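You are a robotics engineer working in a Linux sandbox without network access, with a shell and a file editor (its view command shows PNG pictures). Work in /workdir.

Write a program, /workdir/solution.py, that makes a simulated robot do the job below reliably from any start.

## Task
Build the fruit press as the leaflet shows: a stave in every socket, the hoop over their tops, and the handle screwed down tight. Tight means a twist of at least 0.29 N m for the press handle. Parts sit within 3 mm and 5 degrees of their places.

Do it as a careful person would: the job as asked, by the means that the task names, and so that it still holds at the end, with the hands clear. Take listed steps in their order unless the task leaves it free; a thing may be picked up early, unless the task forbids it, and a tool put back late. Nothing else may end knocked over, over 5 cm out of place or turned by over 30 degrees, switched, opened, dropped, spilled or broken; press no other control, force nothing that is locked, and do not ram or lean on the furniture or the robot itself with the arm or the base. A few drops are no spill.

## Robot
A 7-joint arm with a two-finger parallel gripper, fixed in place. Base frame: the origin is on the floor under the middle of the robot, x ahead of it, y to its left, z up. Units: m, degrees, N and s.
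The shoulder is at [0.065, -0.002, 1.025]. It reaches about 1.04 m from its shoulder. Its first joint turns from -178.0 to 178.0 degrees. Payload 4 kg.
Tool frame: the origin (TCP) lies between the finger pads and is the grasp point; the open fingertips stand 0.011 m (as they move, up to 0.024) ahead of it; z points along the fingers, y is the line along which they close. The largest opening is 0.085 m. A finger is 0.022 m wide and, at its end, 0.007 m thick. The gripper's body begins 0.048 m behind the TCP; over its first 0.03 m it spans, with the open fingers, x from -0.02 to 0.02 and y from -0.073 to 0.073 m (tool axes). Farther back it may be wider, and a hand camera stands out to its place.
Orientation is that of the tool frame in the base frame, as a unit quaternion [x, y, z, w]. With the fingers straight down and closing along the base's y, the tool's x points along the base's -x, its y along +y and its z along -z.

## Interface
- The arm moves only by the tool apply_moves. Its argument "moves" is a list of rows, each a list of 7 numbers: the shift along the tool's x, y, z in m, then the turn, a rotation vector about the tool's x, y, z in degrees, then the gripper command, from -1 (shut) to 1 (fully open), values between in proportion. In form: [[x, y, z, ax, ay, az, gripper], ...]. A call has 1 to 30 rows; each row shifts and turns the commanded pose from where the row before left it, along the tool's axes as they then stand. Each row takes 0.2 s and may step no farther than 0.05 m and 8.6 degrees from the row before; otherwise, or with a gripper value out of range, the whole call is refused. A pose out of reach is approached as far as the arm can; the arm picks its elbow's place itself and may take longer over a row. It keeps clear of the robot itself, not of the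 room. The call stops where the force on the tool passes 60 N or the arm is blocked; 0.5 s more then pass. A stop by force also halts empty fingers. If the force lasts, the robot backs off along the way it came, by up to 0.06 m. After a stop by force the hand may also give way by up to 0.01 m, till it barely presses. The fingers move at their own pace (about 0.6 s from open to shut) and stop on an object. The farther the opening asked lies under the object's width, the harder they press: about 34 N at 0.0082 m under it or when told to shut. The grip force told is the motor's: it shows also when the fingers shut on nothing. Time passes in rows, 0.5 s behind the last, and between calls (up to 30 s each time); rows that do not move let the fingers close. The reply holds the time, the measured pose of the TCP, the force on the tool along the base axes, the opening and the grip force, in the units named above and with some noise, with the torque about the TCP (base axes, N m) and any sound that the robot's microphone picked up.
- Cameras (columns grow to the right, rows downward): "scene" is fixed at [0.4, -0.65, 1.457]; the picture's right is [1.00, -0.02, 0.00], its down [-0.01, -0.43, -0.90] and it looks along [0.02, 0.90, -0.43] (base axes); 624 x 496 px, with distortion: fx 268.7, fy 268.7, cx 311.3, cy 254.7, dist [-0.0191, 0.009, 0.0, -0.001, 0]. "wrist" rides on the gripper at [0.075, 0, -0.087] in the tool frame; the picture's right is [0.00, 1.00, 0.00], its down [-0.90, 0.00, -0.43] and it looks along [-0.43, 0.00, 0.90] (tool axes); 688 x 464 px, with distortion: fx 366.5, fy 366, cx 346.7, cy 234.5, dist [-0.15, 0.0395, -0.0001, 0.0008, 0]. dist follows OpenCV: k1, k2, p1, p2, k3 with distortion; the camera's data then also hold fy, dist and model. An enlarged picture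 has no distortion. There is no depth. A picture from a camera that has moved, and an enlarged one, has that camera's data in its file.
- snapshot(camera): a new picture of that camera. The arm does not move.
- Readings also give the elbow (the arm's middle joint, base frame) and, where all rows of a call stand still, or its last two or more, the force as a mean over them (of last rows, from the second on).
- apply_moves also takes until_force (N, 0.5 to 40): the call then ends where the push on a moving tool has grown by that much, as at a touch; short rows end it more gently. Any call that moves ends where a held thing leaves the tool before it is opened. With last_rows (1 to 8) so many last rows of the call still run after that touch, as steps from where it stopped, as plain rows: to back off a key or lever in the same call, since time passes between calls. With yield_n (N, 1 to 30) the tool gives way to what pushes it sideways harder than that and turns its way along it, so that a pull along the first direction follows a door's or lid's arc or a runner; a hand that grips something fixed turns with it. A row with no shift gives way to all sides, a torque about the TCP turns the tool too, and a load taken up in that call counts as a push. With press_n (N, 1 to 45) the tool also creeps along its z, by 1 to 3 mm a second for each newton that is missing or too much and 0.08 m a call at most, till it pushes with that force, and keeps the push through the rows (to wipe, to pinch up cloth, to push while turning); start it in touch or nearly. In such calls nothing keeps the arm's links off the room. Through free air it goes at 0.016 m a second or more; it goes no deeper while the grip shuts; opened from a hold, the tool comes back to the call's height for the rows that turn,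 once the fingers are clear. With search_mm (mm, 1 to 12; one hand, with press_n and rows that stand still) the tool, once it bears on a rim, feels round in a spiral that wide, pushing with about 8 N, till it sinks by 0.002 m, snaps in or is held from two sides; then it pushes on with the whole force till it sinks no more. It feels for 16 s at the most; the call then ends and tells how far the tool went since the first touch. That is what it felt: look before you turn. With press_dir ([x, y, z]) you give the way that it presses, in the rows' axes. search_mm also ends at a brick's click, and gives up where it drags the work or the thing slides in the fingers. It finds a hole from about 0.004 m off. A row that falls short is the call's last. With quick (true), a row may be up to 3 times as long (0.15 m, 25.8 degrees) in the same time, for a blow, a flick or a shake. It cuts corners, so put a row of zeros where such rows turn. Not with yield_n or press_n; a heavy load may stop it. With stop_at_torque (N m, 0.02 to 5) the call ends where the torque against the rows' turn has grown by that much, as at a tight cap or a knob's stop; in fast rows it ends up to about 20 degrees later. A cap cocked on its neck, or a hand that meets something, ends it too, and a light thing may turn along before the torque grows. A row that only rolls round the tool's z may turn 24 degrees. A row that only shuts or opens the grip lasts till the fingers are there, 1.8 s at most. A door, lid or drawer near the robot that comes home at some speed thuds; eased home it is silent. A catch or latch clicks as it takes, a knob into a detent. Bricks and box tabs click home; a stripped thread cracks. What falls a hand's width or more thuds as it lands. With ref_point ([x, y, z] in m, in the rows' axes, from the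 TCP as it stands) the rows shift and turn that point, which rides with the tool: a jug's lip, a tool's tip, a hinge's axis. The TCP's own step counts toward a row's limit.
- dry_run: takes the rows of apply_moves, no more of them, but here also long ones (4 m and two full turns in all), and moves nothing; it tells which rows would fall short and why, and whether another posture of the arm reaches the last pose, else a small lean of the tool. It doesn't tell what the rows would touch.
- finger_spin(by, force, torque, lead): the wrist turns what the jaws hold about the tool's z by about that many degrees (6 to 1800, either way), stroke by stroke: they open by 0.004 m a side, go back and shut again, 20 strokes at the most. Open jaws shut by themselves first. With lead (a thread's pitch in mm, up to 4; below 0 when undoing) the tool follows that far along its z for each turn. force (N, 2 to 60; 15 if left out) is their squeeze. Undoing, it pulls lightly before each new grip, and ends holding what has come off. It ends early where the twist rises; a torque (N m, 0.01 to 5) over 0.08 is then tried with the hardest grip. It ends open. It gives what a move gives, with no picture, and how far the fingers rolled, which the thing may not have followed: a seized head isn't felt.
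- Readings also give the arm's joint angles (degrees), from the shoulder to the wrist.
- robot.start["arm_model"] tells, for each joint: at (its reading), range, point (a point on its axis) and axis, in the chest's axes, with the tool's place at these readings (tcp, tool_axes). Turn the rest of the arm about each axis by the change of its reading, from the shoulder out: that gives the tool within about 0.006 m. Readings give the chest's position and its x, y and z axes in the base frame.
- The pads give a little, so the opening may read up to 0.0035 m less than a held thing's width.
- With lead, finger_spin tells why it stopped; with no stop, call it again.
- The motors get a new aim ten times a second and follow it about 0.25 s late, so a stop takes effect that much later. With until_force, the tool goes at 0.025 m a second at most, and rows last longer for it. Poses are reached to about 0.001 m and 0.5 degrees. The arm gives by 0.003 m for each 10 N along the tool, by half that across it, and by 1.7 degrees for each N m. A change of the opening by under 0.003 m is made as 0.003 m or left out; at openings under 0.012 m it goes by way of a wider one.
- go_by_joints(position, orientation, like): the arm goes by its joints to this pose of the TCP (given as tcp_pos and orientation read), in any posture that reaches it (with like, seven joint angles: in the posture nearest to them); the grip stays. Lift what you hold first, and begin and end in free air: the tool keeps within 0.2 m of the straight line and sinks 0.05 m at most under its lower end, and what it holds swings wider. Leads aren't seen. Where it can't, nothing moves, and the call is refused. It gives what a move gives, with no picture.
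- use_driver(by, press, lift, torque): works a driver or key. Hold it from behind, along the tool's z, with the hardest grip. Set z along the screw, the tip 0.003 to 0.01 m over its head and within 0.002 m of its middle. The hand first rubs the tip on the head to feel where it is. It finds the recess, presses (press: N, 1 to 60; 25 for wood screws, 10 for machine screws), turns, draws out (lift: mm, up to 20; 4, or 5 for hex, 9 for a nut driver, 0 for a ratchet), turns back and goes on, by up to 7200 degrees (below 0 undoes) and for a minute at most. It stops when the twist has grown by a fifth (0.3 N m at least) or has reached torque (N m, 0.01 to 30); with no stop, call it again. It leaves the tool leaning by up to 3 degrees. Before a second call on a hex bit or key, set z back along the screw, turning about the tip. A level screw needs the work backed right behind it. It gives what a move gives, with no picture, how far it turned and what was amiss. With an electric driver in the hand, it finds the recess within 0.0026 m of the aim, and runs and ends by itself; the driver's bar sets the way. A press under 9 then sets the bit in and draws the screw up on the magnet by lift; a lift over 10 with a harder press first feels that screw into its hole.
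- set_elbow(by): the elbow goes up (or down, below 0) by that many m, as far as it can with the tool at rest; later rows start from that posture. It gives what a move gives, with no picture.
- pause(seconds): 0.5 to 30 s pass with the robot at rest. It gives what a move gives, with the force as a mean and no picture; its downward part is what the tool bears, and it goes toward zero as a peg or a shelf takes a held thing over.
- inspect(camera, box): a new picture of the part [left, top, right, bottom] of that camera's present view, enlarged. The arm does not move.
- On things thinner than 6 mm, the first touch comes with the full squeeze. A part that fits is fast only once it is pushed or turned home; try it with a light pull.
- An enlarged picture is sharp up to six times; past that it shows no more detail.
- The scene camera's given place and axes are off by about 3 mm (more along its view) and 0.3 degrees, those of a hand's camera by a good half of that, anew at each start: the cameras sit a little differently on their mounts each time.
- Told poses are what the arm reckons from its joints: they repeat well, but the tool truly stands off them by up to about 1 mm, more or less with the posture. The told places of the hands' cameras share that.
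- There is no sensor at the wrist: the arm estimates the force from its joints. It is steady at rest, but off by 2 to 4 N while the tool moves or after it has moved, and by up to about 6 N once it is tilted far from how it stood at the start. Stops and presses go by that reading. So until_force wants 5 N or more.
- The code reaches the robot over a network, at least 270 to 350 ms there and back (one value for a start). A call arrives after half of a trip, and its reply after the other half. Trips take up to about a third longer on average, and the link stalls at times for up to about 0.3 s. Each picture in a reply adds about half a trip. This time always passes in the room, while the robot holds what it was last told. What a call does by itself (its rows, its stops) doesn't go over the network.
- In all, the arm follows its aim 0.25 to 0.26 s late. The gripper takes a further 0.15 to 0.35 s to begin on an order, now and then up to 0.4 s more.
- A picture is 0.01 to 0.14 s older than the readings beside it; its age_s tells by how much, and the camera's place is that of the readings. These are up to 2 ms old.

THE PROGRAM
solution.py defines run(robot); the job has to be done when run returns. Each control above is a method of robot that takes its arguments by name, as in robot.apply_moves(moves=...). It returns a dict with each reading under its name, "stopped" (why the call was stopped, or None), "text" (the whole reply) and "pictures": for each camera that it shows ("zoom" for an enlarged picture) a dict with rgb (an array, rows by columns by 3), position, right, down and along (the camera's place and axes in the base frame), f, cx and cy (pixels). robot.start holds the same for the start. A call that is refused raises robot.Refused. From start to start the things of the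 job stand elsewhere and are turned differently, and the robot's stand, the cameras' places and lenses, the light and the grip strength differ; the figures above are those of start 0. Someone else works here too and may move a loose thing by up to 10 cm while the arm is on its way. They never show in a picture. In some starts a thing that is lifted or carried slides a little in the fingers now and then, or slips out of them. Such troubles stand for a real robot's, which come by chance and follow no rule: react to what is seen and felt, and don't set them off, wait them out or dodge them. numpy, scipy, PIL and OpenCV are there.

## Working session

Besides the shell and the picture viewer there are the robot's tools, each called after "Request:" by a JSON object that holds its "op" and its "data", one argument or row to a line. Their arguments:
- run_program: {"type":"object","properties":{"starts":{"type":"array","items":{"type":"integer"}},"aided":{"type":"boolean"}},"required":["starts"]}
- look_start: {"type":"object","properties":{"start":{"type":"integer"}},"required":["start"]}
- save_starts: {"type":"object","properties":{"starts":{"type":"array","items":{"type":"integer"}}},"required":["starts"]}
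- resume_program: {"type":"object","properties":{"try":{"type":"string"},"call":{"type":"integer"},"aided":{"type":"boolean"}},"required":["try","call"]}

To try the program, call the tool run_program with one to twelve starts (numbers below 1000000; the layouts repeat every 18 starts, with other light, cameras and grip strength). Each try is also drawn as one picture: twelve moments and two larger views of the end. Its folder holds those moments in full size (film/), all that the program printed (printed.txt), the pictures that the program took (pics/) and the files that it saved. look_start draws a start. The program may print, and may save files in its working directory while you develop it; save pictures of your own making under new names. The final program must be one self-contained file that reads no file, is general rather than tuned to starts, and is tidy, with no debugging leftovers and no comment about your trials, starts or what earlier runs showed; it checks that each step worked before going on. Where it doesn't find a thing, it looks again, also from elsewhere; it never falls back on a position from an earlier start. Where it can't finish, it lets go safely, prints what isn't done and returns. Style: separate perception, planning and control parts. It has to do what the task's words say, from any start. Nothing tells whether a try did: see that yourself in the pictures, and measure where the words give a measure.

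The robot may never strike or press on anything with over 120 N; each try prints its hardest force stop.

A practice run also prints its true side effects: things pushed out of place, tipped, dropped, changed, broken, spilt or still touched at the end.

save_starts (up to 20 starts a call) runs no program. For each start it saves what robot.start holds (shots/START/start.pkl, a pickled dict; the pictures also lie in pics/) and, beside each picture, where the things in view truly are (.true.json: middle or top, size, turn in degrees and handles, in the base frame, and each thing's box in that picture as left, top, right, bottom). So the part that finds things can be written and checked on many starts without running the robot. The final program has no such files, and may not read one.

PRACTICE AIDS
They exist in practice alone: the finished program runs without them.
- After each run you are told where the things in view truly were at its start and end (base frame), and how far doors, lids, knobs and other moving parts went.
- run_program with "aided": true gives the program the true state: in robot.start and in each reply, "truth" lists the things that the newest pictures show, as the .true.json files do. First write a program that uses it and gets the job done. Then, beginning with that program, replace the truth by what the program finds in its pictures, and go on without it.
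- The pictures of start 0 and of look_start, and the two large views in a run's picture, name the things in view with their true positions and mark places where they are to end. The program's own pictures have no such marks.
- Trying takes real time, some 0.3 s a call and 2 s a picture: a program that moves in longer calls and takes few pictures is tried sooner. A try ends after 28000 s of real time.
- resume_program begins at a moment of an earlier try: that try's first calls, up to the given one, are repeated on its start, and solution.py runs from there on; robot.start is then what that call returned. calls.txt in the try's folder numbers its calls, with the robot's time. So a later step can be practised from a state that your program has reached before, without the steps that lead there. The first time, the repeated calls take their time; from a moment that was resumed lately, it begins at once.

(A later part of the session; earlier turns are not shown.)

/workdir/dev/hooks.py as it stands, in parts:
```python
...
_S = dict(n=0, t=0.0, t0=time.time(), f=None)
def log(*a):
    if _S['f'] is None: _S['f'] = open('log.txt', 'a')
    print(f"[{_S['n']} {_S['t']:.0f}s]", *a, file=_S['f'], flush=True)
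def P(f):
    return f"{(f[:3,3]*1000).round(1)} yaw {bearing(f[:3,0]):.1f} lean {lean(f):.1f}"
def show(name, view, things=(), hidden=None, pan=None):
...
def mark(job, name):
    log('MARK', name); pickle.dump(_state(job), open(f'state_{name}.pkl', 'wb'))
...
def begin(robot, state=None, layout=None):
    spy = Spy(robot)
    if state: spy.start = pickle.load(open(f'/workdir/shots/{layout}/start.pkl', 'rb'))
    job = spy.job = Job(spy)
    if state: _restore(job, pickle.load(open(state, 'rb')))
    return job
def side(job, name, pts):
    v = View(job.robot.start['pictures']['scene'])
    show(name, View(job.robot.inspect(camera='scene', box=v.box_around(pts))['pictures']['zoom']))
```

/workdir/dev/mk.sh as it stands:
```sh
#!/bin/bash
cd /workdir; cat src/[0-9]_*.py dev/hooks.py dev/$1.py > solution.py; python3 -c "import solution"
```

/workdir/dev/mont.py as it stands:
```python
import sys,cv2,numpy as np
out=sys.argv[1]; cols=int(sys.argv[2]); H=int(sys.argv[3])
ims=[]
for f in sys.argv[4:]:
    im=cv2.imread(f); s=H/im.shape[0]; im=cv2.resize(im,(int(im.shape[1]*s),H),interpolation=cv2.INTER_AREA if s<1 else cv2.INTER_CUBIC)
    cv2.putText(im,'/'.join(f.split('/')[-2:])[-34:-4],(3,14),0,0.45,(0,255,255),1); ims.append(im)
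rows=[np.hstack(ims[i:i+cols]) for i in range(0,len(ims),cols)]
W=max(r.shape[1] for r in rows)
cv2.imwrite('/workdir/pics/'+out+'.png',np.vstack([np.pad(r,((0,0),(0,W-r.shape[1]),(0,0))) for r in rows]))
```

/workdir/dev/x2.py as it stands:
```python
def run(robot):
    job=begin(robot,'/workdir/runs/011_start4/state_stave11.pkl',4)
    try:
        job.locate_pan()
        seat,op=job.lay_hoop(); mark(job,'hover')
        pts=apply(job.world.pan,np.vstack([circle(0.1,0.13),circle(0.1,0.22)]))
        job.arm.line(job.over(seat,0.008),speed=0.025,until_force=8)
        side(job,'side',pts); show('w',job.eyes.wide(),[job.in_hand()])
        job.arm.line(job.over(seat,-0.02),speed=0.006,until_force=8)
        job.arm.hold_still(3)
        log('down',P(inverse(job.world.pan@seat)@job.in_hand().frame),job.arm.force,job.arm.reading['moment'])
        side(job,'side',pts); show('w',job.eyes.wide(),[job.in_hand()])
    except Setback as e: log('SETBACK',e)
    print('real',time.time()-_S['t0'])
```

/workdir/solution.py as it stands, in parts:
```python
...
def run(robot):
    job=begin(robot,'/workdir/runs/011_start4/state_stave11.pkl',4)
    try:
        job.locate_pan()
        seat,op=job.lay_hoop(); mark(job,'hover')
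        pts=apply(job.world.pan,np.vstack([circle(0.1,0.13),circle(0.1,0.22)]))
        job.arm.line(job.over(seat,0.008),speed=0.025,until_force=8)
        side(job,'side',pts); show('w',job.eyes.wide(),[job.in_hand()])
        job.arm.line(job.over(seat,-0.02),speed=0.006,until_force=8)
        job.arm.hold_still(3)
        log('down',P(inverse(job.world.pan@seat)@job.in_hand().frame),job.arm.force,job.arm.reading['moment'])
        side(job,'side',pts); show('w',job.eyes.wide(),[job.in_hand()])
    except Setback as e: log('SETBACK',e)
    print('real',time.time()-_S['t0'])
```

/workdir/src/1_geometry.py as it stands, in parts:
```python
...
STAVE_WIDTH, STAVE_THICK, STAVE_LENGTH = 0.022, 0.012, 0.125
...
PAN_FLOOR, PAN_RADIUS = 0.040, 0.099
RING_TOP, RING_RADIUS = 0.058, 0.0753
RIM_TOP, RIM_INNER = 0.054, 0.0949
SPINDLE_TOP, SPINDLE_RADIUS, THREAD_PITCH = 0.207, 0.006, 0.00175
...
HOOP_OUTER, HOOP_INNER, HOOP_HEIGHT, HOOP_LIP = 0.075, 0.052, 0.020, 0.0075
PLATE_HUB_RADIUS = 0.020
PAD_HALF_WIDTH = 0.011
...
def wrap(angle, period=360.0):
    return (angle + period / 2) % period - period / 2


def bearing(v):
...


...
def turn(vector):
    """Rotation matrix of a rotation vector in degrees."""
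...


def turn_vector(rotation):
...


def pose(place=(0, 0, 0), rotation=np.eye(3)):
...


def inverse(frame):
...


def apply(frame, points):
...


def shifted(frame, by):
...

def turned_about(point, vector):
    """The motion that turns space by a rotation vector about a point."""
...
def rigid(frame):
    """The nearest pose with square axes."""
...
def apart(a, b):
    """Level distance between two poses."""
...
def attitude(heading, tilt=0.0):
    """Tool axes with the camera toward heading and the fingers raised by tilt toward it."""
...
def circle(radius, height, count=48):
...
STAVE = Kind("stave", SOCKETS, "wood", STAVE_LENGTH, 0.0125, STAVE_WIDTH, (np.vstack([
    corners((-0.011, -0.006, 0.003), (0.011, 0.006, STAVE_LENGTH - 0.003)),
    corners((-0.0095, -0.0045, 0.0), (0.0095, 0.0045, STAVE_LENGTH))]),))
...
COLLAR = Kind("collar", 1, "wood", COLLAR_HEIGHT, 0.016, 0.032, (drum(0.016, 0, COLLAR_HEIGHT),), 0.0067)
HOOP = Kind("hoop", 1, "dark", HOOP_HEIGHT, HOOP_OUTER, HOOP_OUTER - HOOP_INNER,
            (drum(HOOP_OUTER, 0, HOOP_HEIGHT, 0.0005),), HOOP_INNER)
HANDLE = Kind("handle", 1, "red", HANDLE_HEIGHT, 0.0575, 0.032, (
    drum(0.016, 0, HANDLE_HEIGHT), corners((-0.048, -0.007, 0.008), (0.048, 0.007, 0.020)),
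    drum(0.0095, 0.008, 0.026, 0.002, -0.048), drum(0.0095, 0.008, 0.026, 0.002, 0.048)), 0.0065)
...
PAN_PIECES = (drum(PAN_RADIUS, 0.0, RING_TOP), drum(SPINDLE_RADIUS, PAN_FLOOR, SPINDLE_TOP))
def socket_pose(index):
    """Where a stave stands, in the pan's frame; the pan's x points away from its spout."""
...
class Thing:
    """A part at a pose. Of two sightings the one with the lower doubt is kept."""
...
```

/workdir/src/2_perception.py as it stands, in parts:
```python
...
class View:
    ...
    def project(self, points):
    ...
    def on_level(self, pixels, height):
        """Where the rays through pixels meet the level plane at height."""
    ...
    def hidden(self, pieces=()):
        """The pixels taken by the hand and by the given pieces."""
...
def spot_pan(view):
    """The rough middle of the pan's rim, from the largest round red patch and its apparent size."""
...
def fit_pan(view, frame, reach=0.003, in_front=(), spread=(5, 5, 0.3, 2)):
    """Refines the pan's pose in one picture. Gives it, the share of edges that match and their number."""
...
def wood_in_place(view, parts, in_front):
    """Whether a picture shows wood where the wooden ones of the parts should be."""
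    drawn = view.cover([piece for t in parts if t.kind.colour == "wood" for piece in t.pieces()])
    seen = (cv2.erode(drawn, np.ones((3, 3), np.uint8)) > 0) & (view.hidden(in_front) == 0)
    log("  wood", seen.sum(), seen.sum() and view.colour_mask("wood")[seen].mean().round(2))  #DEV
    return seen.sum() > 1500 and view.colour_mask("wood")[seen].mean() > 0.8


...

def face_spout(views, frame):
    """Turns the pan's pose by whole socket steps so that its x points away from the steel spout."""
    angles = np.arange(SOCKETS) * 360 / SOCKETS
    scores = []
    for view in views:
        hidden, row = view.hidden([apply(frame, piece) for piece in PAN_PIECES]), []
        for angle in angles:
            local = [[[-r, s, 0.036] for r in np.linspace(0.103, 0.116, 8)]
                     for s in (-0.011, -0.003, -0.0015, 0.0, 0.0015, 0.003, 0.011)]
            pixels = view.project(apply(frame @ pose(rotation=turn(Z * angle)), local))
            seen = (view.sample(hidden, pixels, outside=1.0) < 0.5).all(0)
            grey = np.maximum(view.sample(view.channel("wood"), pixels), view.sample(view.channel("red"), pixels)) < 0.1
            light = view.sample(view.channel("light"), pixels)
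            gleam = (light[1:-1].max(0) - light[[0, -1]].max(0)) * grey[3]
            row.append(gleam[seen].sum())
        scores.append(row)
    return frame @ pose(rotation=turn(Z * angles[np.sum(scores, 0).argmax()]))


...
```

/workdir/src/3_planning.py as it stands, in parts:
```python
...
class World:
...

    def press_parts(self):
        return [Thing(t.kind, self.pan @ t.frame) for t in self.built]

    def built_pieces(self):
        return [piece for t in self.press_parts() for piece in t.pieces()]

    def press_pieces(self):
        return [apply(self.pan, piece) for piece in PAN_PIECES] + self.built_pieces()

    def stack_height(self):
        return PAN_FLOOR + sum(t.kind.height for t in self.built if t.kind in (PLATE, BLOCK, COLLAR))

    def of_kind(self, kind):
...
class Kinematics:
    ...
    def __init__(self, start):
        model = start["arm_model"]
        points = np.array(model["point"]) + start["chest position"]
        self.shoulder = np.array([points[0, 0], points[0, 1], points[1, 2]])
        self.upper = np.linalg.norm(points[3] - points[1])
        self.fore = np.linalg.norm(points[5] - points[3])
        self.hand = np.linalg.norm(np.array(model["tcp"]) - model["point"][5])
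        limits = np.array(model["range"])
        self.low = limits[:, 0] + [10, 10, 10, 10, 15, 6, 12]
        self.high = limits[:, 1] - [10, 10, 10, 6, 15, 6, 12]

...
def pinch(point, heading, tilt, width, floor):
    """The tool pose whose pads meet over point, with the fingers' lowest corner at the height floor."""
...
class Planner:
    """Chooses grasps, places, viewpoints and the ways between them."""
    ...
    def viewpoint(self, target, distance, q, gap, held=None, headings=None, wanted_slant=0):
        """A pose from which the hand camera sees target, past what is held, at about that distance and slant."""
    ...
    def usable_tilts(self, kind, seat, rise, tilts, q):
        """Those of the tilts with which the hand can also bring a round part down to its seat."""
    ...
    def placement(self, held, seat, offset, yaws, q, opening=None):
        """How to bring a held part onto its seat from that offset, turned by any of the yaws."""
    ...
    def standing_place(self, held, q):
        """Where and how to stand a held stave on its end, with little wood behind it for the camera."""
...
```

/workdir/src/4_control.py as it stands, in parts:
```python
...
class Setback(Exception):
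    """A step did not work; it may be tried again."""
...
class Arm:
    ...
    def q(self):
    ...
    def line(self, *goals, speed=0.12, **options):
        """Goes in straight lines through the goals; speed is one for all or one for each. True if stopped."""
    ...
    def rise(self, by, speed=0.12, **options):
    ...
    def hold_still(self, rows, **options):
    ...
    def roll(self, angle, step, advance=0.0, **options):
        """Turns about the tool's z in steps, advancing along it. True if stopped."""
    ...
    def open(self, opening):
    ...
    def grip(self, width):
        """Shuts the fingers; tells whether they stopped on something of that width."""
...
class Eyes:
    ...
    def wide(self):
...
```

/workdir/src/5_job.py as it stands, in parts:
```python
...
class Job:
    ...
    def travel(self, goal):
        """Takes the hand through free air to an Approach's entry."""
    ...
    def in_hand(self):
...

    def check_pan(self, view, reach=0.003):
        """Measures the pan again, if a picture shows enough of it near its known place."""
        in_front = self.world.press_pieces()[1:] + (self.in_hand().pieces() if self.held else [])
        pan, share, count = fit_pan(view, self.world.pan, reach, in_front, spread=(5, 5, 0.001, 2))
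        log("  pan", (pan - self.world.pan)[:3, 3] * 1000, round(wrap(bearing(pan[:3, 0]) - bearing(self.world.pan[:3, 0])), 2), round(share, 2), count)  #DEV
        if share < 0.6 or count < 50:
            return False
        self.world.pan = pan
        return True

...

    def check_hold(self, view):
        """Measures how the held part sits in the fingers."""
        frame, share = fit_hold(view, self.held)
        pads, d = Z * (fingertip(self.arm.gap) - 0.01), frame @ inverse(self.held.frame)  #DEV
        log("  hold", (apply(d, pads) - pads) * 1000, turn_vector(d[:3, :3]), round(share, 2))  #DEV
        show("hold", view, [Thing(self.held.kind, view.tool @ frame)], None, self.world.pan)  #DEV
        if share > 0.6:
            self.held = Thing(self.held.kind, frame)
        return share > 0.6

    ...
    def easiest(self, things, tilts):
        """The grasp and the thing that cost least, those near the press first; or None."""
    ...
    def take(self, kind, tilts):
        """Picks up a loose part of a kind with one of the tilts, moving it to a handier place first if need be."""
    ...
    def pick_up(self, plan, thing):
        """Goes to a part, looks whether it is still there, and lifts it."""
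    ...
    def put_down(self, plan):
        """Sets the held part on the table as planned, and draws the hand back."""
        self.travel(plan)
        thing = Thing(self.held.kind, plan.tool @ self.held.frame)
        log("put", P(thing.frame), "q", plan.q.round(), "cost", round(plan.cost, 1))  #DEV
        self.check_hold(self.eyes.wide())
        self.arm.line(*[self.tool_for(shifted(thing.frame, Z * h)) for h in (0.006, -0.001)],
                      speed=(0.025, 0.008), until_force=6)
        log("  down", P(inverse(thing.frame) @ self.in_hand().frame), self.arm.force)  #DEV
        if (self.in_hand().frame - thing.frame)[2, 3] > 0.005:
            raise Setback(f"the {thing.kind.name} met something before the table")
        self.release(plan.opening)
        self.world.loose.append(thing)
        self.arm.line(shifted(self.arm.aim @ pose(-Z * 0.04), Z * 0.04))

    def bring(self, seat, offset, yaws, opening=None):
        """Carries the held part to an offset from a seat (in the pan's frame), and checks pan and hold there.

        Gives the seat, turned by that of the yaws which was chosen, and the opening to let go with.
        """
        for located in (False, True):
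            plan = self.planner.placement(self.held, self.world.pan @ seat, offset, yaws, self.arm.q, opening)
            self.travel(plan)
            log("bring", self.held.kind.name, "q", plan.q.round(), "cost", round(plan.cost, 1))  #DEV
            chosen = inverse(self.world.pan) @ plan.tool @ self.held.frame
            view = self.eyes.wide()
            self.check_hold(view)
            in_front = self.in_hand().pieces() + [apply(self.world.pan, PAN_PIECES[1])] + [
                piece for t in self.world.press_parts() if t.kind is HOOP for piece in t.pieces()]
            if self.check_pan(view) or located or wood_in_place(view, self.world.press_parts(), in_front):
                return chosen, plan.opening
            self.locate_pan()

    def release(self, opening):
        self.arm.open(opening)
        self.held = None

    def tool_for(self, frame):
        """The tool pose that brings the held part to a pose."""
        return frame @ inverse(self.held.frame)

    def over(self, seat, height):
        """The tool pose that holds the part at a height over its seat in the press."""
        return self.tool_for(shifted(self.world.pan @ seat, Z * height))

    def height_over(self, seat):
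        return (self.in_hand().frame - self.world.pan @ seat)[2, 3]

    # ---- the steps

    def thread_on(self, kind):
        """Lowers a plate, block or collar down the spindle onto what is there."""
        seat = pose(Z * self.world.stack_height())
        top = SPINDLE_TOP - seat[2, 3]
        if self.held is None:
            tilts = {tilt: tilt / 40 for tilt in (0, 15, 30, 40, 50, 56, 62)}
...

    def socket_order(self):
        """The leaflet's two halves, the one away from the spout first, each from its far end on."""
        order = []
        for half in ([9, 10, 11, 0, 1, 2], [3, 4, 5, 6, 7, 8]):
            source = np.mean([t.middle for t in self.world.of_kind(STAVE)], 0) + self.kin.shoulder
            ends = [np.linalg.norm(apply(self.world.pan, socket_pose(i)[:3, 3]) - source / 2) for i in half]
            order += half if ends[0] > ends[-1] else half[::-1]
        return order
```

View /workdir/pics/m.png

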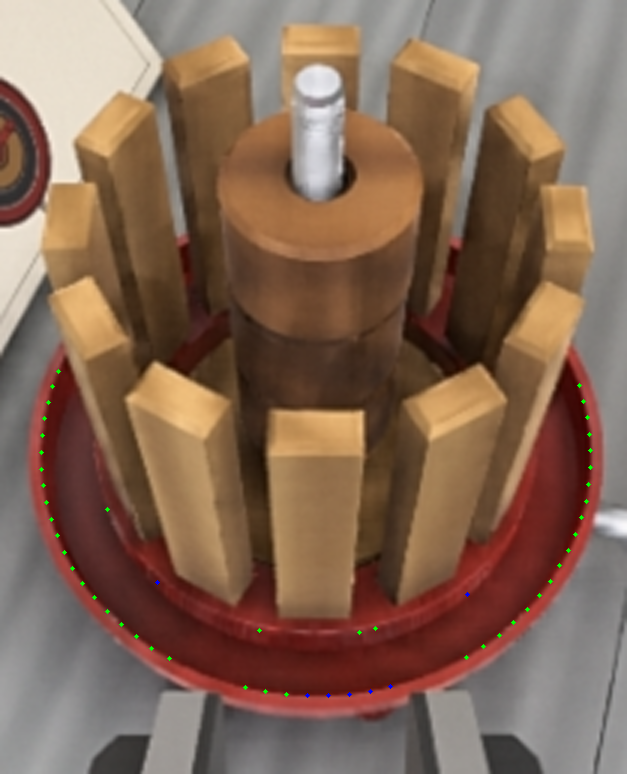

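```bash
cd /workdir && python3 - <<'EOF'
p='src/5_job.py'; s=open(p).read()
i=s.index("    def check_pan(self"); j=s.index("    def check_hold(self")
s=s[:i]+'''    def pan_in(self, view, guess, reach=0.003):
        """The pan's pose as a picture shows it near a guess, and the number of edges that bear it out."""
        in_front = self.world.press_pieces(guess)[1:] + (self.in_hand().pieces() if self.held else [])
        pan, share, count = fit_pan(view, guess, reach, in_front, spread=(10, 10, 0.001, 3))
        log("  pan", (pan - guess)[:3, 3] * 1000, round(wrap(bearing(pan[:3, 0]) - bearing(guess[:3, 0])), 2), round(share, 2), count)  #DEV
        return pan, count if share > 0.6 and count > 25 else 0

    def locate_pan(self):
        """Looks at the pan from a little way off; if it has moved, measures it anew from two sides."""
        world, found, views = self.world, [], []
        away = bearing(world.pan[:3, 3] - self.kin.shoulder)
        for headings in (None, [away + 90, away + 60], [away - 90, away - 60]):
            rim = apply(world.pan, Z * RIM_TOP)
            self.travel(self.planner.viewpoint(rim, 0.38, self.arm.q, self.arm.gap, self.held, headings, 25))
            views.append(self.eyes.wide())
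            show("pan", views[-1], (), None, world.pan)  #DEV
            pan, count = self.pan_in(views[-1], world.pan)
            if count and headings is None and apart(pan, world.pan) < 0.0025:
                return views[-1]
            middle = None if count else spot_pan(views[-1])
            if middle is not None:
                middle = views[-1].on_level(views[-1].project(middle), rim[2]) - Z * RIM_TOP
                pan, count = max((self.pan_in(views[-1], pose(middle, turn(Z * yaw) @ world.pan[:3, :3]), 0.012)
                                  for yaw in range(-15, 15, 5)), key=lambda fit: fit[1])
            if not count:
                raise Setback("the pan was not found again")
            world.pan = pan
            found.append(pan)
        world.pan = face_spout(views, rigid(np.mean(found[1:], 0)), world.built_pieces())

'''+s[j:]
i=s.index("    def bring(self"); j=s.index("    def socket_order(self")
s=s[:i]+'''    def bring(self, seat, offset, yaws, opening=None):
        """Carries the held part to an offset from a seat in the pan's frame, and checks pan and hold there.

        Gives the seat in the base frame, turned by the chosen one of the yaws, and the opening to let go with.
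        """
        world = self.world
        for located in (False, True):
            plan = self.planner.placement(self.held, world.pan @ seat, offset, yaws, self.arm.q, opening)
            self.travel(plan)
            log("bring", self.held.kind.name, "q", plan.q.round(), "cost", round(plan.cost, 1))  #DEV
            chosen = plan.tool @ self.held.frame
            view = self.eyes.wide()
            self.check_hold(view)
            pan, count = self.pan_in(view, world.pan)
            if count > 100 and apart(pan, world.pan) < 0.0025:
                return pan @ inverse(world.pan) @ chosen, plan.opening
            in_front = self.in_hand().pieces() + [apply(world.pan, PAN_PIECES[1])]
            if located or (count <= 100 and wood_in_place(view, world.press_parts(), in_front)):
                return chosen, plan.opening
            self.locate_pan()

    def release(self, opening):
        self.arm.open(opening)
        self.held = None

    def over(self, seat, height):
        """The tool pose that holds the part at a height over a seat."""
        return shifted(seat, Z * height) @ inverse(self.held.frame)

    def height_over(self, seat):
        return (self.in_hand().frame - seat)[2, 3]

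    def lower(self, seat, legs, force):
        """Lowers the held part toward a seat by (height, speed) legs, until it bears. Gives the height left."""
        heights, speeds = zip(*legs)
        self.arm.line(*[self.over(seat, height) for height in heights], speed=speeds, until_force=force)
        log("  down", P(inverse(seat) @ self.in_hand().frame), self.arm.force)  #DEV
        return self.height_over(seat)

    # ---- the steps

    def thread_on(self, kind):
        """Lowers a plate, block or collar down the spindle onto what is there."""
        place = pose(Z * self.world.stack_height())
        top = SPINDLE_TOP - place[2, 3]
        if self.held is None:
            tilts = {tilt: tilt / 40 for tilt in (0, 15, 30, 40, 50, 56, 62)}
            self.take(kind, self.planner.usable_tilts(kind, self.world.pan @ place, top + 0.02, tilts, self.arm.q))
        seat, opening = self.bring(place, Z * (top + 0.02), Planner.HEADINGS)
        if self.lower(seat, [(top + 0.005, 0.025), (top - 0.006, 0.01), (0.004, 0.025), (-0.002, 0.008)], 8) > 0.004:
            raise Setback(f"the {kind.name} did not go down the spindle")
        self.release(opening)
        self.world.built.append(Thing(kind, place))
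        self.arm.line(self.arm.aim @ pose(-Z * 0.07))
        show("after", self.eyes.wide(), self.world.press_parts()[-1:], None, self.world.pan)  #DEV

    def set_stave(self, index):
        """Stands a stave on its end, takes it again by its top and puts it into a socket."""
        self.take(STAVE, {35: 0.0, 30: 0.1, 40: 0.1, 25: 0.4, 45: 0.3, 52: 0.8})
        if self.held.frame[0, 2] > 0:
            self.held = Thing(STAVE, self.held.frame @ turned_about(STAVE.middle, X * 180))
        self.put_down(self.planner.standing_place(self.held, self.arm.q))
        self.pick_up(*self.easiest(self.world.loose[-1:], {}))
        depth = RING_TOP - PAN_FLOOR
        log("socket", index)  #DEV
        seat, opening = self.bring(socket_pose(index), Z * (depth + 0.014) - Y * 0.022, (0, 180), STAVE_THICK + 0.01)
        if self.lower(seat, [(depth + 0.004, 0.025), (-0.004, 0.01)], 10) > 0.008:
            raise Setback("the stave did not go into its socket")
        self.release(opening)
        self.world.built.append(Thing(STAVE, socket_pose(index)))
        self.arm.rise(0.04)
        show("after", self.eyes.wide(), self.world.press_parts()[-1:], None, self.world.pan)  #DEV

    def lay_hoop(self):
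        """Lays the hoop over the staves' tops."""
        place = pose(Z * (PAN_FLOOR + STAVE_LENGTH))
        if self.held is None:
            tilts = {tilt: tilt / 40 for tilt in (0, 15, 30, 40, 50)}
            self.take(HOOP, self.planner.usable_tilts(HOOP, self.world.pan @ place, 0.06, tilts, self.arm.q))
        seat, opening = self.bring(place, Z * 0.06, Planner.HEADINGS, HOOP.grip_width + 0.008)
        return seat, opening

'''+s[j:]
s=s.replace('''        self.arm.line(*[self.tool_for(shifted(thing.frame, Z * h)) for h in (0.006, -0.001)],
                      speed=(0.025, 0.008), until_force=6)
        log("  down", P(inverse(thing.frame) @ self.in_hand().frame), self.arm.force)  #DEV
        if (self.in_hand().frame - thing.frame)[2, 3] > 0.005:
''','''        if self.lower(thing.frame, [(0.006, 0.025), (-0.001, 0.008)], 6) > 0.005:
''')
open(p,'w').write(s)
p='src/3_planning.py'; s=open(p).read()
i=s.index("    def press_parts(self"); j=s.index("    def stack_height(self")
s=s[:i]+'''    def press_parts(self):
        return [Thing(t.kind, self.pan @ t.frame) for t in self.built]

    def built_pieces(self):
        return self.press_pieces()[len(PAN_PIECES):]

    def press_pieces(self, pan=None):
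        """The convex pieces of pan, spindle and built-in parts, with the pan where it is or at another pose."""
        pieces = list(PAN_PIECES) + [piece for t in self.built for piece in t.pieces()]
        return [apply(self.pan if pan is None else pan, piece) for piece in pieces]

'''+s[j:]
open(p,'w').write(s)
p='src/2_perception.py'; s=open(p).read()
s=s.replace("def face_spout(views, frame):","def face_spout(views, frame, in_front=()):")
s=s.replace("hidden, row = view.hidden([apply(frame, piece) for piece in PAN_PIECES]), []","hidden, row = view.hidden([*(apply(frame, piece) for piece in PAN_PIECES), *in_front]), []")
s=s.replace('''    seen = (cv2.erode(drawn, np.ones((3, 3), np.uint8)) > 0) & (view.hidden(in_front) == 0)
''','''    hidden = view.hidden(in_front + [piece for t in parts if t.kind.colour != "wood" for piece in t.pieces()])
    seen = (cv2.erode(drawn, np.ones((3, 3), np.uint8)) > 0) & (hidden == 0)
''')
open(p,'w').write(s)
EOF
sed -i 's/inverse(job.world.pan@seat)/inverse(seat)/' dev/x2.py; dev/mk.sh x2
```

```text
(no output)
```

Request:
{"op": "resume_program", "data": {
  "try": "011_start4",
  "call": 462,
  "aided": true
}}

```text
start 4: the program ran to its end; ended at 1003 s after 21 calls; force stops 0; side effects: fp hoop is still touched; picture: runs/013_start4/film.png
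truly, at the start (base frame, m): fruit press pan middle [0.614, 0.024, 0.843], turned -90.0 degrees; pressing plate middle [0.637, -0.193, 0.755], turned -103.0 degrees; pressing block middle [0.464, -0.169, 0.758], turned -100.0 degrees; pressing block middle [0.539, -0.347, 0.758], turned 173.0 degrees; pressing block middle [0.625, -0.352, 0.758], turned 137.0 degrees; thrust collar middle [0.456, -0.252, 0.746], turned -62.0 degrees; oak stave middle [0.486, 0.178, 0.746], turned -90.0 degrees; oak stave middle [0.455, 0.232, 0.746], turned -95.0 degrees; oak stave middle [0.473, 0.282, 0.746], turned -93.0 degrees; oak stave middle [0.458, 0.339, 0.746], turned -94.0 degrees; oak stave middle [0.449, 0.398, 0.746], turned -91.0 degrees; oak stave middle [0.535, 0.508, 0.746], turned -71.0 degrees; oak stave middle [0.671, 0.163, 0.746], turned -98.0 degrees; oak stave middle [0.662, 0.239, 0.746], turned -95.0 degrees; oak stave middle [0.628, 0.294, 0.746], turned -94.0 degrees; oak stave middle [0.617, 0.347, 0.746], turned -93.0 degrees
truly, at the end (base frame, m): fruit press pan middle [0.614, 0.024, 0.843], turned -90.0 degrees; pressing plate middle [0.626, 0.025, 0.795], turned -74.0 degrees; pressing block middle [0.626, 0.025, 0.828], turned -37.0 degrees; pressing block middle [0.625, 0.025, 0.9], turned -160.0 degrees; pressing block middle [0.626, 0.024, 0.864], turned 153.0 degrees; thrust collar middle [0.456, -0.252, 0.746], turned -62.0 degrees; oak stave middle [0.643, 0.086, 0.842], turned 165.0 degrees; oak stave middle [0.671, -0.021, 0.842], turned -135.0 degrees; oak stave middle [0.688, 0.007, 0.842], turned -105.0 degrees; oak stave middle [0.688, 0.041, 0.842], turned 105.0 degrees; oak stave middle [0.609, -0.037, 0.842], turned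 -15.0 degrees; oak stave middle [0.581, 0.07, 0.842], turned 45.0 degrees; oak stave middle [0.61, 0.086, 0.842], turned 15.0 degrees; oak stave middle [0.642, -0.038, 0.842], turned 15.0 degrees; oak stave middle [0.672, 0.07, 0.842], turned 135.0 degrees; oak stave middle [0.565, 0.041, 0.842], turned 75.0 degrees
real 66.98257279396057
```

```bash
cd /workdir/runs/013_start4 && cut -c1-170 log.txt; python3 ../../dev/mont.py m 2 400 *_w.jpg *side.jpg
```

```text
[2 962s]   pan [ 0.38 -1.26 -0.  ] 0.0 0.88 45
[2 962s] take hoop [ 859. -327.  750.] tilt 30 q [-18.  70.   0.  35.  24.  54. -53.] cost 1.5
[6 972s]   seen [ 1.69 -1.17  0.  ] -0.0 0.64
[13 991s] bring hoop q [  20.   41.    0.   63.   24.   93. -128.] cost 0.8
[14 991s]   hold [ 1.51 -0.17  0.25] [ 0.03 -0.08  0.15] 0.94
[14 991s]   pan [0. 0. 0.] 0.0 0.0 0
[14 991s]   wood 16371 0.96
[14 991s] MARK hover
[19 1002s] down [  0.5  -0.7 -16.1] yaw -0.2 lean 0.2 [ 0.83 -0.48  2.58] [0.14, 0.41, 0.12]
```

View /workdir/pics/m.png

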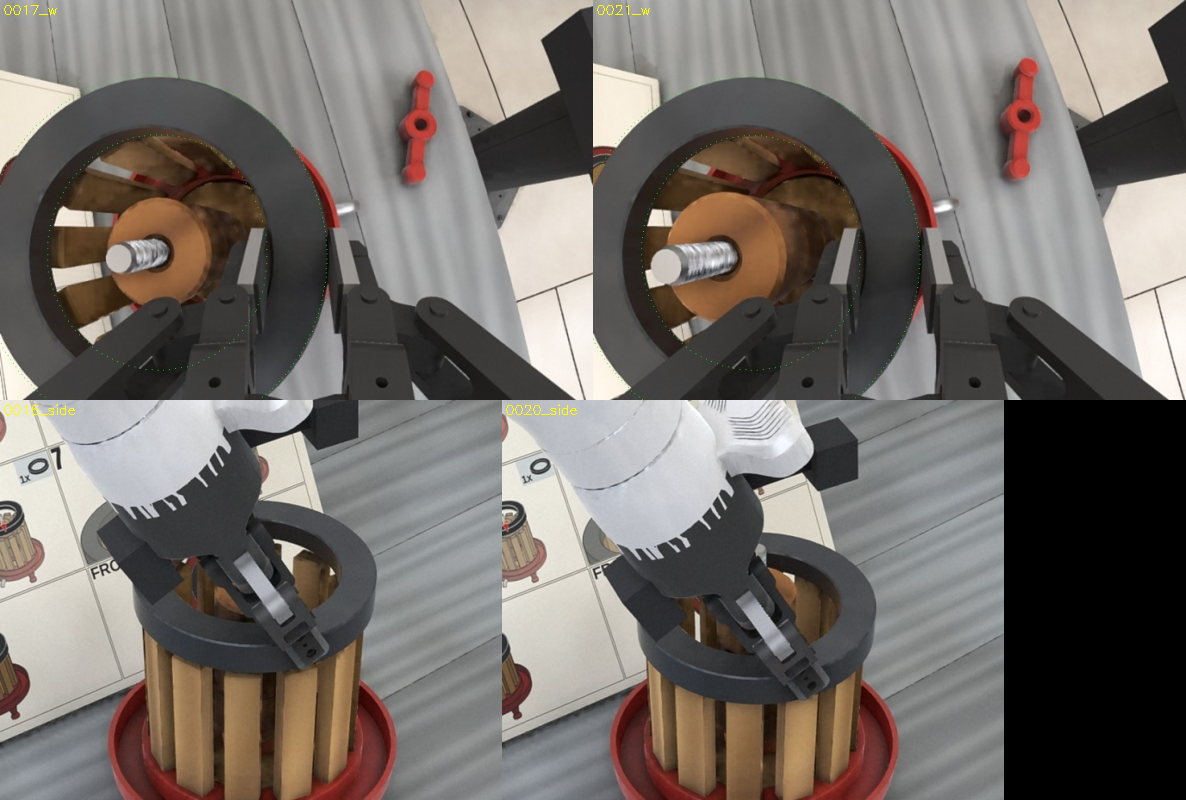

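```bash
cd /workdir && python3 - <<'EOF'
p='src/1_geometry.py'; s=open(p).read()
if 'HOOP_SEAT' not in s:
    s=s.replace("PLATE_HUB_RADIUS = 0.020","HOOP_SEAT = PAN_FLOOR + STAVE_LENGTH - 0.016\nPLATE_HUB_RADIUS = 0.020")
open(p,'w').write(s)
p='src/5_job.py'; s=open(p).read()
i=s.index("    def lay_hoop(self"); j=s.index("    def socket_order(self")
s=s[:i]+'''    def lay_hoop(self):
        """Lays the hoop over the staves' tops."""
        place = pose(Z * HOOP_SEAT)
        rise = SPINDLE_TOP + 0.018 - HOOP_SEAT
        if self.held is None:
            tilts = {tilt: tilt / 40 for tilt in (20, 30, 40, 50, 58)}
            self.take(HOOP, self.planner.usable_tilts(HOOP, self.world.pan @ place, rise, tilts, self.arm.q))
        seat, opening = self.bring(place, Z * rise, Planner.HEADINGS, HOOP.grip_width + 0.008)
        if self.lower(seat, [(0.022, 0.025), (-0.003, 0.006)], 8) > 0.003:
            raise Setback("the hoop did not go down over the staves")
        self.release(opening)
        self.world.built.append(Thing(HOOP, place))
        self.arm.line(self.arm.aim @ pose(-Z * 0.07), speed=0.06)
        show("after", self.eyes.wide(), self.world.press_parts()[-1:], None, self.world.pan)  #DEV

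'''+s[j:]
open(p,'w').write(s)
EOF
cat > dev/x2.py <<'EOF'
def run(robot):
    job=begin(robot,'/workdir/runs/011_start4/state_stave11.pkl',4)
    arm=job.arm
    try:
        job.lay_hoop(); job.locate_pan(); mark(job,'hoop')
        job.thread_on(COLLAR); mark(job,'collar')
        pts=apply(job.world.pan,np.vstack([circle(0.07,0.16),circle(0.07,0.24)]))
        job.take(HANDLE,{0:0.0})
        away=bearing(job.world.pan[:3,3]-job.kin.shoulder)
        yaw=away+90-bearing((attitude(0)@job.held.frame[:3,:3])[:,0])-bearing(job.world.pan[:3,0])
        seat,op=job.bring(pose(Z*SPINDLE_TOP),Z*0.02,[yaw]); mark(job,'hover')
        job.lower(seat,[(0.004,0.025),(-0.012,0.005)],5)
        def rep(n):
            arm.hold_still(3); log(n,P(inverse(seat)@job.in_hand().frame),'aim',((arm.aim-arm.tool)[:3,3]*1000).round(1),arm.force,arm.reading['moment'],arm.q[6])
        rep('touch'); side(job,'side',pts)
        for i in range(3):
            arm.roll(60,12,THREAD_PITCH/6+0.0003,stop_at_torque=0.4); log('  m',arm.reading['moment']); rep('roll')
        show('w',job.eyes.wide(),[job.in_hand()])
        arm.rise(0.004,speed=0.005,until_force=8); rep('pull')
    except Setback as e: log('SETBACK',e)
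    print('real',time.time()-_S['t0'], robot.start['arm_model']['range'])
EOF
dev/mk.sh x2
```

```text
(no output)
```

Request:
{"op": "resume_program", "data": {
  "try": "011_start4",
  "call": 462,
  "aided": true
}}

```text
start 4: the program ran to its end; ended at 1068 s after 55 calls; force stops 0; side effects: fp handle is still touched; picture: runs/014_start4/film.png
truly, at the start (base frame, m): fruit press pan middle [0.614, 0.024, 0.843], turned -90.0 degrees; pressing plate middle [0.637, -0.193, 0.755], turned -103.0 degrees; pressing block middle [0.464, -0.169, 0.758], turned -100.0 degrees; pressing block middle [0.539, -0.347, 0.758], turned 173.0 degrees; pressing block middle [0.625, -0.352, 0.758], turned 137.0 degrees; thrust collar middle [0.456, -0.252, 0.746], turned -62.0 degrees; oak stave middle [0.486, 0.178, 0.746], turned -90.0 degrees; oak stave middle [0.455, 0.232, 0.746], turned -95.0 degrees; oak stave middle [0.473, 0.282, 0.746], turned -93.0 degrees; oak stave middle [0.458, 0.339, 0.746], turned -94.0 degrees; oak stave middle [0.449, 0.398, 0.746], turned -91.0 degrees; oak stave middle [0.535, 0.508, 0.746], turned -71.0 degrees; oak stave middle [0.671, 0.163, 0.746], turned -98.0 degrees; oak stave middle [0.662, 0.239, 0.746], turned -95.0 degrees; oak stave middle [0.628, 0.294, 0.746], turned -94.0 degrees; oak stave middle [0.617, 0.347, 0.746], turned -93.0 degrees
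truly, at the end (base frame, m): fruit press pan middle [0.614, 0.024, 0.843], turned -90.0 degrees; pressing plate middle [0.626, 0.025, 0.795], turned -74.0 degrees; pressing block middle [0.626, 0.025, 0.828], turned -37.0 degrees; pressing block middle [0.625, 0.025, 0.9], turned -160.0 degrees; pressing block middle [0.626, 0.024, 0.864], turned 153.0 degrees; thrust collar middle [0.626, 0.024, 0.924], turned -26.0 degrees; oak stave middle [0.643, 0.086, 0.842], turned 165.0 degrees; oak stave middle [0.688, 0.007, 0.842], turned -105.0 degrees; oak stave middle [0.688, 0.041, 0.842], turned 105.0 degrees; oak stave middle [0.609, -0.037, 0.842], turned -15.0 degrees; oak stave middle [0.581, 0.07, 0.842], turned 45.0 degrees; oak stave middle [0.61, 0.086, 0.842], turned 15.0 degrees; oak stave middle [0.642, -0.038, 0.842], turned 15.0 degrees; oak stave middle [0.672, 0.07, 0.842], turned 135.0 degrees; oak stave middle [0.564, 0.041, 0.842], turned 75.0 degrees; oak stave middle [0.565, 0.008, 0.842], turned 105.0 degrees
real 197.84196829795837 [[-175.0, 175.0], [-126.0, 126.0], [-175.0, 175.0], [2.0, 145.0], [-175.0, 175.0], [-117.0, 117.0], [-175.0, 175.0]]
```

```bash
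cd /workdir/runs/014_start4 && cut -c1-190 log.txt; python3 ../../dev/mont.py m 3 306 *_pan.jpg $(ls *hold.jpg | tail -2) $(ls *after.jpg | tail -1) *_w.jpg *side.jpg
```

```text
[0 0s] take hoop [ 859. -327.  750.] tilt 30 q [-22.  68.   0.  40.  16.  45. -32.] cost 1.3
[5 964s]   seen [ 1.95 -1.23  0.  ] 0.0 0.64
[12 984s] bring hoop q [-12.  52.   0.  43. -29.  92. 103.] cost 2.3
[13 984s]   hold [ 0.9   0.34 -0.08] [-0.02 -0.37  0.04] 0.93
[13 984s]   pan [0. 0. 0.] 0.0 0.0 0
[13 984s]   wood 15551 0.94
[15 993s]   down [-0.7 -0.2 -0.6] yaw 0.2 lean 0.4 [-0.7 -1.   3.8]
[20 1000s]   pan [-0.55  1.41  0.  ] -0.0 0.95 35
[20 1000s] MARK hoop
[20 1000s] take collar [ 455. -251.  746.] tilt 0 q [-32.  38.   0. 100.  -0.  41. 107.] cost 0.7
[23 1007s]   seen [ 0.26 -0.13  0.  ] 0.0 0.85
[28 1018s] bring collar q [  3.  38.   0.  63.  -0.  80. 109.] cost 2.0
[29 1018s]   hold [-0.65 -0.34 -0.2 ] [0.1  0.81 0.  ] 0.93
[29 1018s]   pan [-0.24 -0.25 -0.  ] 0.0 1.0 29
[29 1018s]   wood 16250 0.85
[30 1023s]   down [-0.3 -0.3  0.3] yaw -0.2 lean 0.5 [-0.6 -1.6  4.8]
[33 1027s] MARK collar
[33 1027s] take handle [418. -31. 752.] tilt 0 q [ -5.  27.   0. 121.  -0.  32.  71.] cost 0.8
[37 1035s]   seen [ 1.45 -1.61  0.  ] 0.3 0.86
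[42 1048s] bring handle q [ 3. 38.  0. 62. -0. 80. 90.] cost 0.7
[43 1048s]   hold [ 0.51 -0.36 -1.  ] [0.04 0.17 0.06] 0.87
[43 1048s]   pan [-0.31 -0.1  -0.  ] 0.0 0.97 30
[43 1048s]   wood 10777 0.94
[43 1048s] MARK hover
[44 1053s]    ! apply_moves stopped in row 18: touch
[44 1053s]   down [-0.4  0.  -8.7] yaw 0.1 lean 0.1 [-0.6 -1.1 -2.6]
[45 1054s] touch [-0.4  0.  -8.7] yaw 0.1 lean 0.1 aim [0.  0.4 0. ] [-0.67 -1.01 -2.86] [0.18, -0.04, 0.16] 89.0
[47 1056s]   m [0.24, 0.24, 0.19]
[48 1058s] roll [-0.3 -0.7 -9. ] yaw -59.8 lean 0.1 aim [ 0.   0.4 -0.3] [ 0.01 -0.44 -1.58] [0.19, 0.23, 0.19] 35.0
[49 1060s]   m [0.11, 0.05, 0.28]
[50 1061s] roll [-0.9 -1.  -9.2] yaw -119.6 lean 0.4 aim [ 0.1  0.3 -0.7] [ 0.   -0.82  1.5 ] [0.09, 0.06, 0.27] -18.5
[51 1063s]   m [0.23, 0.04, 0.19]
[52 1064s] roll [-1.6 -0.7 -9.5] yaw -179.9 lean 0.7 aim [ 0.1  0.2 -1. ] [ 0.01 -1.01  1.21] [0.22, 0.04, 0.12] -73.1
[55 1068s] pull [-1.6 -0.7 -9.5] yaw -179.9 lean 0.8 aim [0.1 0.3 3. ] [-0.27 -1.29 -9.93] [0.23, -0.02, 0.12] -73.1
```

View /workdir/pics/m.png

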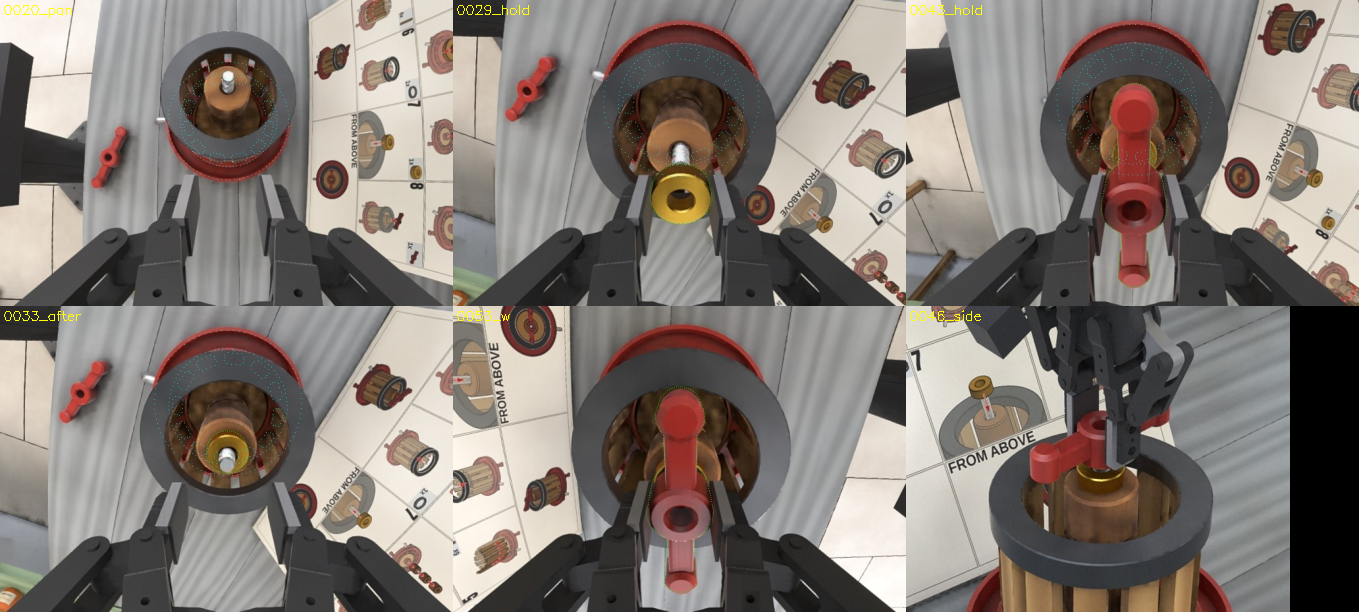

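```bash
cd /workdir && cat > dev/x2.py <<'EOF'
def run(robot):
    job=begin(robot,'/workdir/runs/014_start4/state_hover.pkl',4)
    arm=job.arm
    try:
        axis=job.world.pan[:3,3]
        seat=pose(axis+Z*job.world.stack_height(),turn(Z*bearing(job.in_hand().frame[:3,0])))
        h=job.lower(seat,[(0.021,0.025),(0.004,0.005)],5)
        def rep(n):
            arm.hold_still(4); log(n,P(inverse(seat)@job.in_hand().frame),'aim',((arm.aim-arm.tool)[:3,3]*1000).round(1),round(turn_vector(arm.tool[:3,:3].T@arm.aim[:3,:3])[2],1),arm.force,arm.reading['moment'],arm.q[[2,6]])
        start=bearing(arm.aim[:3,0]); q0=arm.q
        for i in range(12):
            st=arm.roll(180,20 if 0<i<8 else 4,THREAD_PITCH/2+(0.001 if i==0 else 0),stop_at_torque=0.3); rep(f'roll{i}')
            if st: break
            h-=THREAD_PITCH/2
            arm.open(0.044); arm.rise(0.028); arm.roll(-180,23)
            tool=pinch(axis,start,0,0.032,seat[2,3]+h+0.005)
            log('  back',((arm.aim-arm.tool)[:3,3]*1000).round(1),turn_vector(arm.tool[:3,:3].T@arm.aim[:3,:3]),arm.q[[2,6]])
            arm.line(shifted(tool,Z*0.024),tool,speed=0.025,until_force=8)
            arm.grip(0.032); job.held=Thing(HANDLE,inverse(tool)@shifted(seat,Z*h))
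        mark(job,'seated'); show('w',job.eyes.wide(),[job.in_hand()],None,job.world.pan)
        for i in range(14):
            arm.roll(2,1); rep('step')
            if abs(arm.twist)>0.95: break
        show('w',job.eyes.wide(),[job.in_hand()],None,job.world.pan)
        arm.open(0.044); rep('open'); arm.rise(0.05); show('w',job.eyes.wide(),[],None,job.world.pan)
    except Setback as e: log('SETBACK',e)
    print('real',time.time()-_S['t0'])
EOF
dev/mk.sh x2
```

```text
(no output)
```

Request:
{"op": "resume_program", "data": {
  "try": "014_start4",
  "call": 505,
  "aided": true
}}

```text
start 4: the program ran to its end; ended at 1228 s after 94 calls; force stops 0; side effects: none; picture: runs/015_start4/film.png
truly, at the start (base frame, m): fruit press pan middle [0.614, 0.024, 0.843], turned -90.0 degrees; pressing plate middle [0.637, -0.193, 0.755], turned -103.0 degrees; pressing block middle [0.464, -0.169, 0.758], turned -100.0 degrees; pressing block middle [0.539, -0.347, 0.758], turned 173.0 degrees; pressing block middle [0.625, -0.352, 0.758], turned 137.0 degrees; thrust collar middle [0.456, -0.252, 0.746], turned -62.0 degrees; oak stave middle [0.486, 0.178, 0.746], turned -90.0 degrees; oak stave middle [0.455, 0.232, 0.746], turned -95.0 degrees; oak stave middle [0.473, 0.282, 0.746], turned -93.0 degrees; oak stave middle [0.458, 0.339, 0.746], turned -94.0 degrees; oak stave middle [0.449, 0.398, 0.746], turned -91.0 degrees; oak stave middle [0.535, 0.508, 0.746], turned -71.0 degrees; oak stave middle [0.671, 0.163, 0.746], turned -98.0 degrees; oak stave middle [0.662, 0.239, 0.746], turned -95.0 degrees; oak stave middle [0.628, 0.294, 0.746], turned -94.0 degrees; oak stave middle [0.617, 0.347, 0.746], turned -93.0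 degrees
truly, at the end (base frame, m): fruit press pan middle [0.614, 0.024, 0.843], turned -90.0 degrees; pressing plate middle [0.626, 0.025, 0.795], turned -74.0 degrees; pressing block middle [0.626, 0.025, 0.828], turned -37.0 degrees; pressing block middle [0.625, 0.025, 0.9], turned -160.0 degrees; pressing block middle [0.626, 0.024, 0.864], turned 153.0 degrees; thrust collar middle [0.626, 0.025, 0.924], turned -27.0 degrees; oak stave middle [0.643, 0.086, 0.842], turned 165.0 degrees; oak stave middle [0.671, -0.021, 0.842], turned -135.0 degrees; oak stave middle [0.688, 0.007, 0.842], turned -105.0 degrees; oak stave middle [0.688, 0.041, 0.842], turned 105.0 degrees; oak stave middle [0.609, -0.037, 0.842], turned -15.0 degrees; oak stave middle [0.581, 0.07, 0.842], turned 45.0 degrees; oak stave middle [0.61, 0.086, 0.842], turned 15.0 degrees; oak stave middle [0.642, -0.038, 0.842], turned 15.0 degrees; oak stave middle [0.564, 0.041, 0.842], turned 75.0 degrees; oak stave middle [0.565, 0.008, 0.842], turned 105.0 degrees
real 613.1858024597168
```

```bash
cd /workdir/runs/015_start4 && cut -c1-190 log.txt | grep -v back; grep back log.txt | sed -n '1p;9p'; python3 ../../dev/mont.py m 3 306 *_w.jpg
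```

```text
[1 1053s]    ! apply_moves stopped in row 18: touch
[1 1053s]   down [-0.4 -0.3  8.5] yaw -0.0 lean 0.0 [-0.5 -1.2 -1.4]
[4 1065s] roll0 [-1.6 -0.8  7.4] yaw 179.8 lean 0.1 aim [-0.1  0.5 -0.8] -0.1 [ 0.45 -0.28  1.9 ] [0.1, -0.06, 0.23] [ 38.5 -72.9]
[11 1080s] roll1 [-2.9 -0.5  7. ] yaw 179.6 lean 0.5 aim [-0.5  2.6 -0.3] -0.4 [-0.96 -2.67  1.07] [-0.07, 0.07, 0.2] [ 68.4 -60.2]
[18 1095s] roll2 [-2.1 -0.7  5.3] yaw 179.7 lean 0.4 aim [-0.7  1.9  0.5] -0.3 [-1.22 -4.14  1.53] [-0.1, -0.05, 0.21] [ 62.7 -62.4]
[25 1110s] roll3 [-1.9 -0.4  4.9] yaw -180.0 lean 0.3 aim [-0.3  1.9  0. ] 0.0 [ 1.42 -3.68  1.56] [0.18, 0.11, 0.21] [ 62.7 -61.8]
[32 1124s] roll4 [-2.3 -0.7  3.9] yaw 179.4 lean 0.4 aim [-0.6  2.2  0.2] -0.6 [-1.23 -4.77  0.37] [-0.02, 0.12, 0.23] [ 63.8 -62. ]
[39 1140s] roll5 [-2.5 -0.5  3.4] yaw 179.9 lean 0.2 aim [-0.5  2.5 -0.2] -0.1 [ 0.97 -4.07  1.65] [-0.04, -0.19, 0.08] [ 64.2 -61.3]
[46 1154s] roll6 [-2.8 -0.6  2.6] yaw -180.0 lean 0.4 aim [-0.6  2.6 -0.3] 0.0 [ 0.66 -3.25  0.88] [0.11, 0.07, 0.18] [ 60.3 -62.9]
[53 1168s] roll7 [-2.7 -0.6  1.5] yaw 179.6 lean 0.4 aim [-0.6  2.5 -0.1] -0.4 [-0.1  -4.56 -0.04] [0.05, 0.36, 0.29] [ 65.  -61.2]
[59 1180s]    ! apply_moves stopped in row 5: the torque grew by the amount asked; the commanded pose is now the measured one
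[60 1182s] roll8 [ 0.3 -0.6  1.7] yaw -14.2 lean 0.1 aim [-0.5 -0.3 -0.3] 0.2 [-0.58 -1.33  2.28] [0.26, 0.22, -0.1] [-67.3  45.9]
[60 1182s] MARK seated
[63 1185s] step [ 0.6 -0.9  1.7] yaw -15.6 lean 0.1 aim [-0.8 -0.6 -0.3] 0.7 [-0.06 -0.89  2.24] [0.21, -0.13, 0.5] [-67.   44.6]
[65 1188s] step [ 0.5 -0.9  1.7] yaw -17.5 lean 0.1 aim [-0.8 -0.5 -0.3] 0.8 [-0.46 -0.97  2.3 ] [0.04, -0.33, 0.12] [-66.6  43. ]
[67 1191s] step [ 0.6 -1.   1.7] yaw -19.5 lean 0.1 aim [-0.9 -0.6 -0.3] 0.8 [-0.14 -0.95  2.15] [0.15, -0.14, 0.21] [-66.1  41.1]
[69 1194s] step [ 0.6 -1.   1.7] yaw -21.4 lean 0.2 aim [-0.9 -0.6 -0.3] 1.0 [ 0.16 -1.02  2.04] [0.15, -0.03, 0.65] [-65.7  39.5]
[71 1196s] step [ 0.7 -1.1  1.6] yaw -23.2 lean 0.2 aim [-1.  -0.7 -0.2] 1.1 [-0.17 -0.87  2.08] [0.15, -0.36, 0.55] [-65.2  37.8]
[73 1199s] step [ 0.8 -1.2  1.6] yaw -25.6 lean 0.2 aim [-1.1 -0.8 -0.2] 0.8 [-0.27 -1.36  2.08] [0.16, -0.05, 0.38] [-64.7  35.8]
[75 1202s] step [ 0.6 -1.2  1.6] yaw -27.5 lean 0.2 aim [-1.1 -0.6 -0.2] 0.9 [1.83 0.25 2.25] [-0.01, -0.29, 0.37] [-64.3  34. ]
[77 1205s] step [ 0.4 -1.1  1.5] yaw -29.5 lean 0.2 aim [-1.1 -0.4 -0.1] 0.8 [-0.42 -1.15  2.5 ] [0.21, 0.16, 0.3] [-63.8  32.3]
[79 1208s] step [ 0.5 -1.3  1.5] yaw -31.5 lean 0.2 aim [-1.2 -0.5 -0.1] 0.8 [-0.19 -1.04  2.56] [0.09, -0.15, 0.47] [-63.3  30.4]
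[81 1210s] step [ 0.6 -1.3  1.4] yaw -33.7 lean 0.3 aim [-1.3 -0.6  0. ] 0.6 [-0.38 -1.14  2.37] [0.08, -0.2, 0.43] [-62.8  28.4]
[83 1213s] step [ 0.3 -1.3  1.4] yaw -35.7 lean 0.3 aim [-1.2 -0.3  0. ] 0.6 [1.79 0.48 2.03] [0.08, -0.08, 0.31] [-62.4  26.7]
[85 1216s] step [ 0.1 -1.   1.2] yaw -37.8 lean 0.5 aim [-0.8  0.   0.2] 0.5 [ 2.35 -0.79  1.86] [0.15, 0.13, 0.34] [-62.   24.6]
[87 1219s] step [-0.4 -0.7  1.2] yaw -39.5 lean 0.2 aim [-0.7  0.2  0.2] 0.8 [ 2.63 -1.6   1.65] [0.28, 0.04, 0.33] [-61.3  23. ]
[89 1222s] step [-0.1 -1.   1.2] yaw -41.8 lean 0.4 aim [-0.8  0.   0.2] 0.5 [ 1.68 -2.82  1.35] [0.19, 0.14, 0.03] [-62.2  20.3]
[92 1226s] open [ 0.5 -0.6  1.7] yaw -41.9 lean 0.2 aim [-0.5 -0.5 -0.3] 0.4 [-0.14 -1.08  0.55] [0.22, 0.03, -0.12] [-62.2  20.4]
[7 1072s]   back [ 0.3 -0.1  0.9] [-0.01  0.29  0.36] [-64.7  63.3]
```

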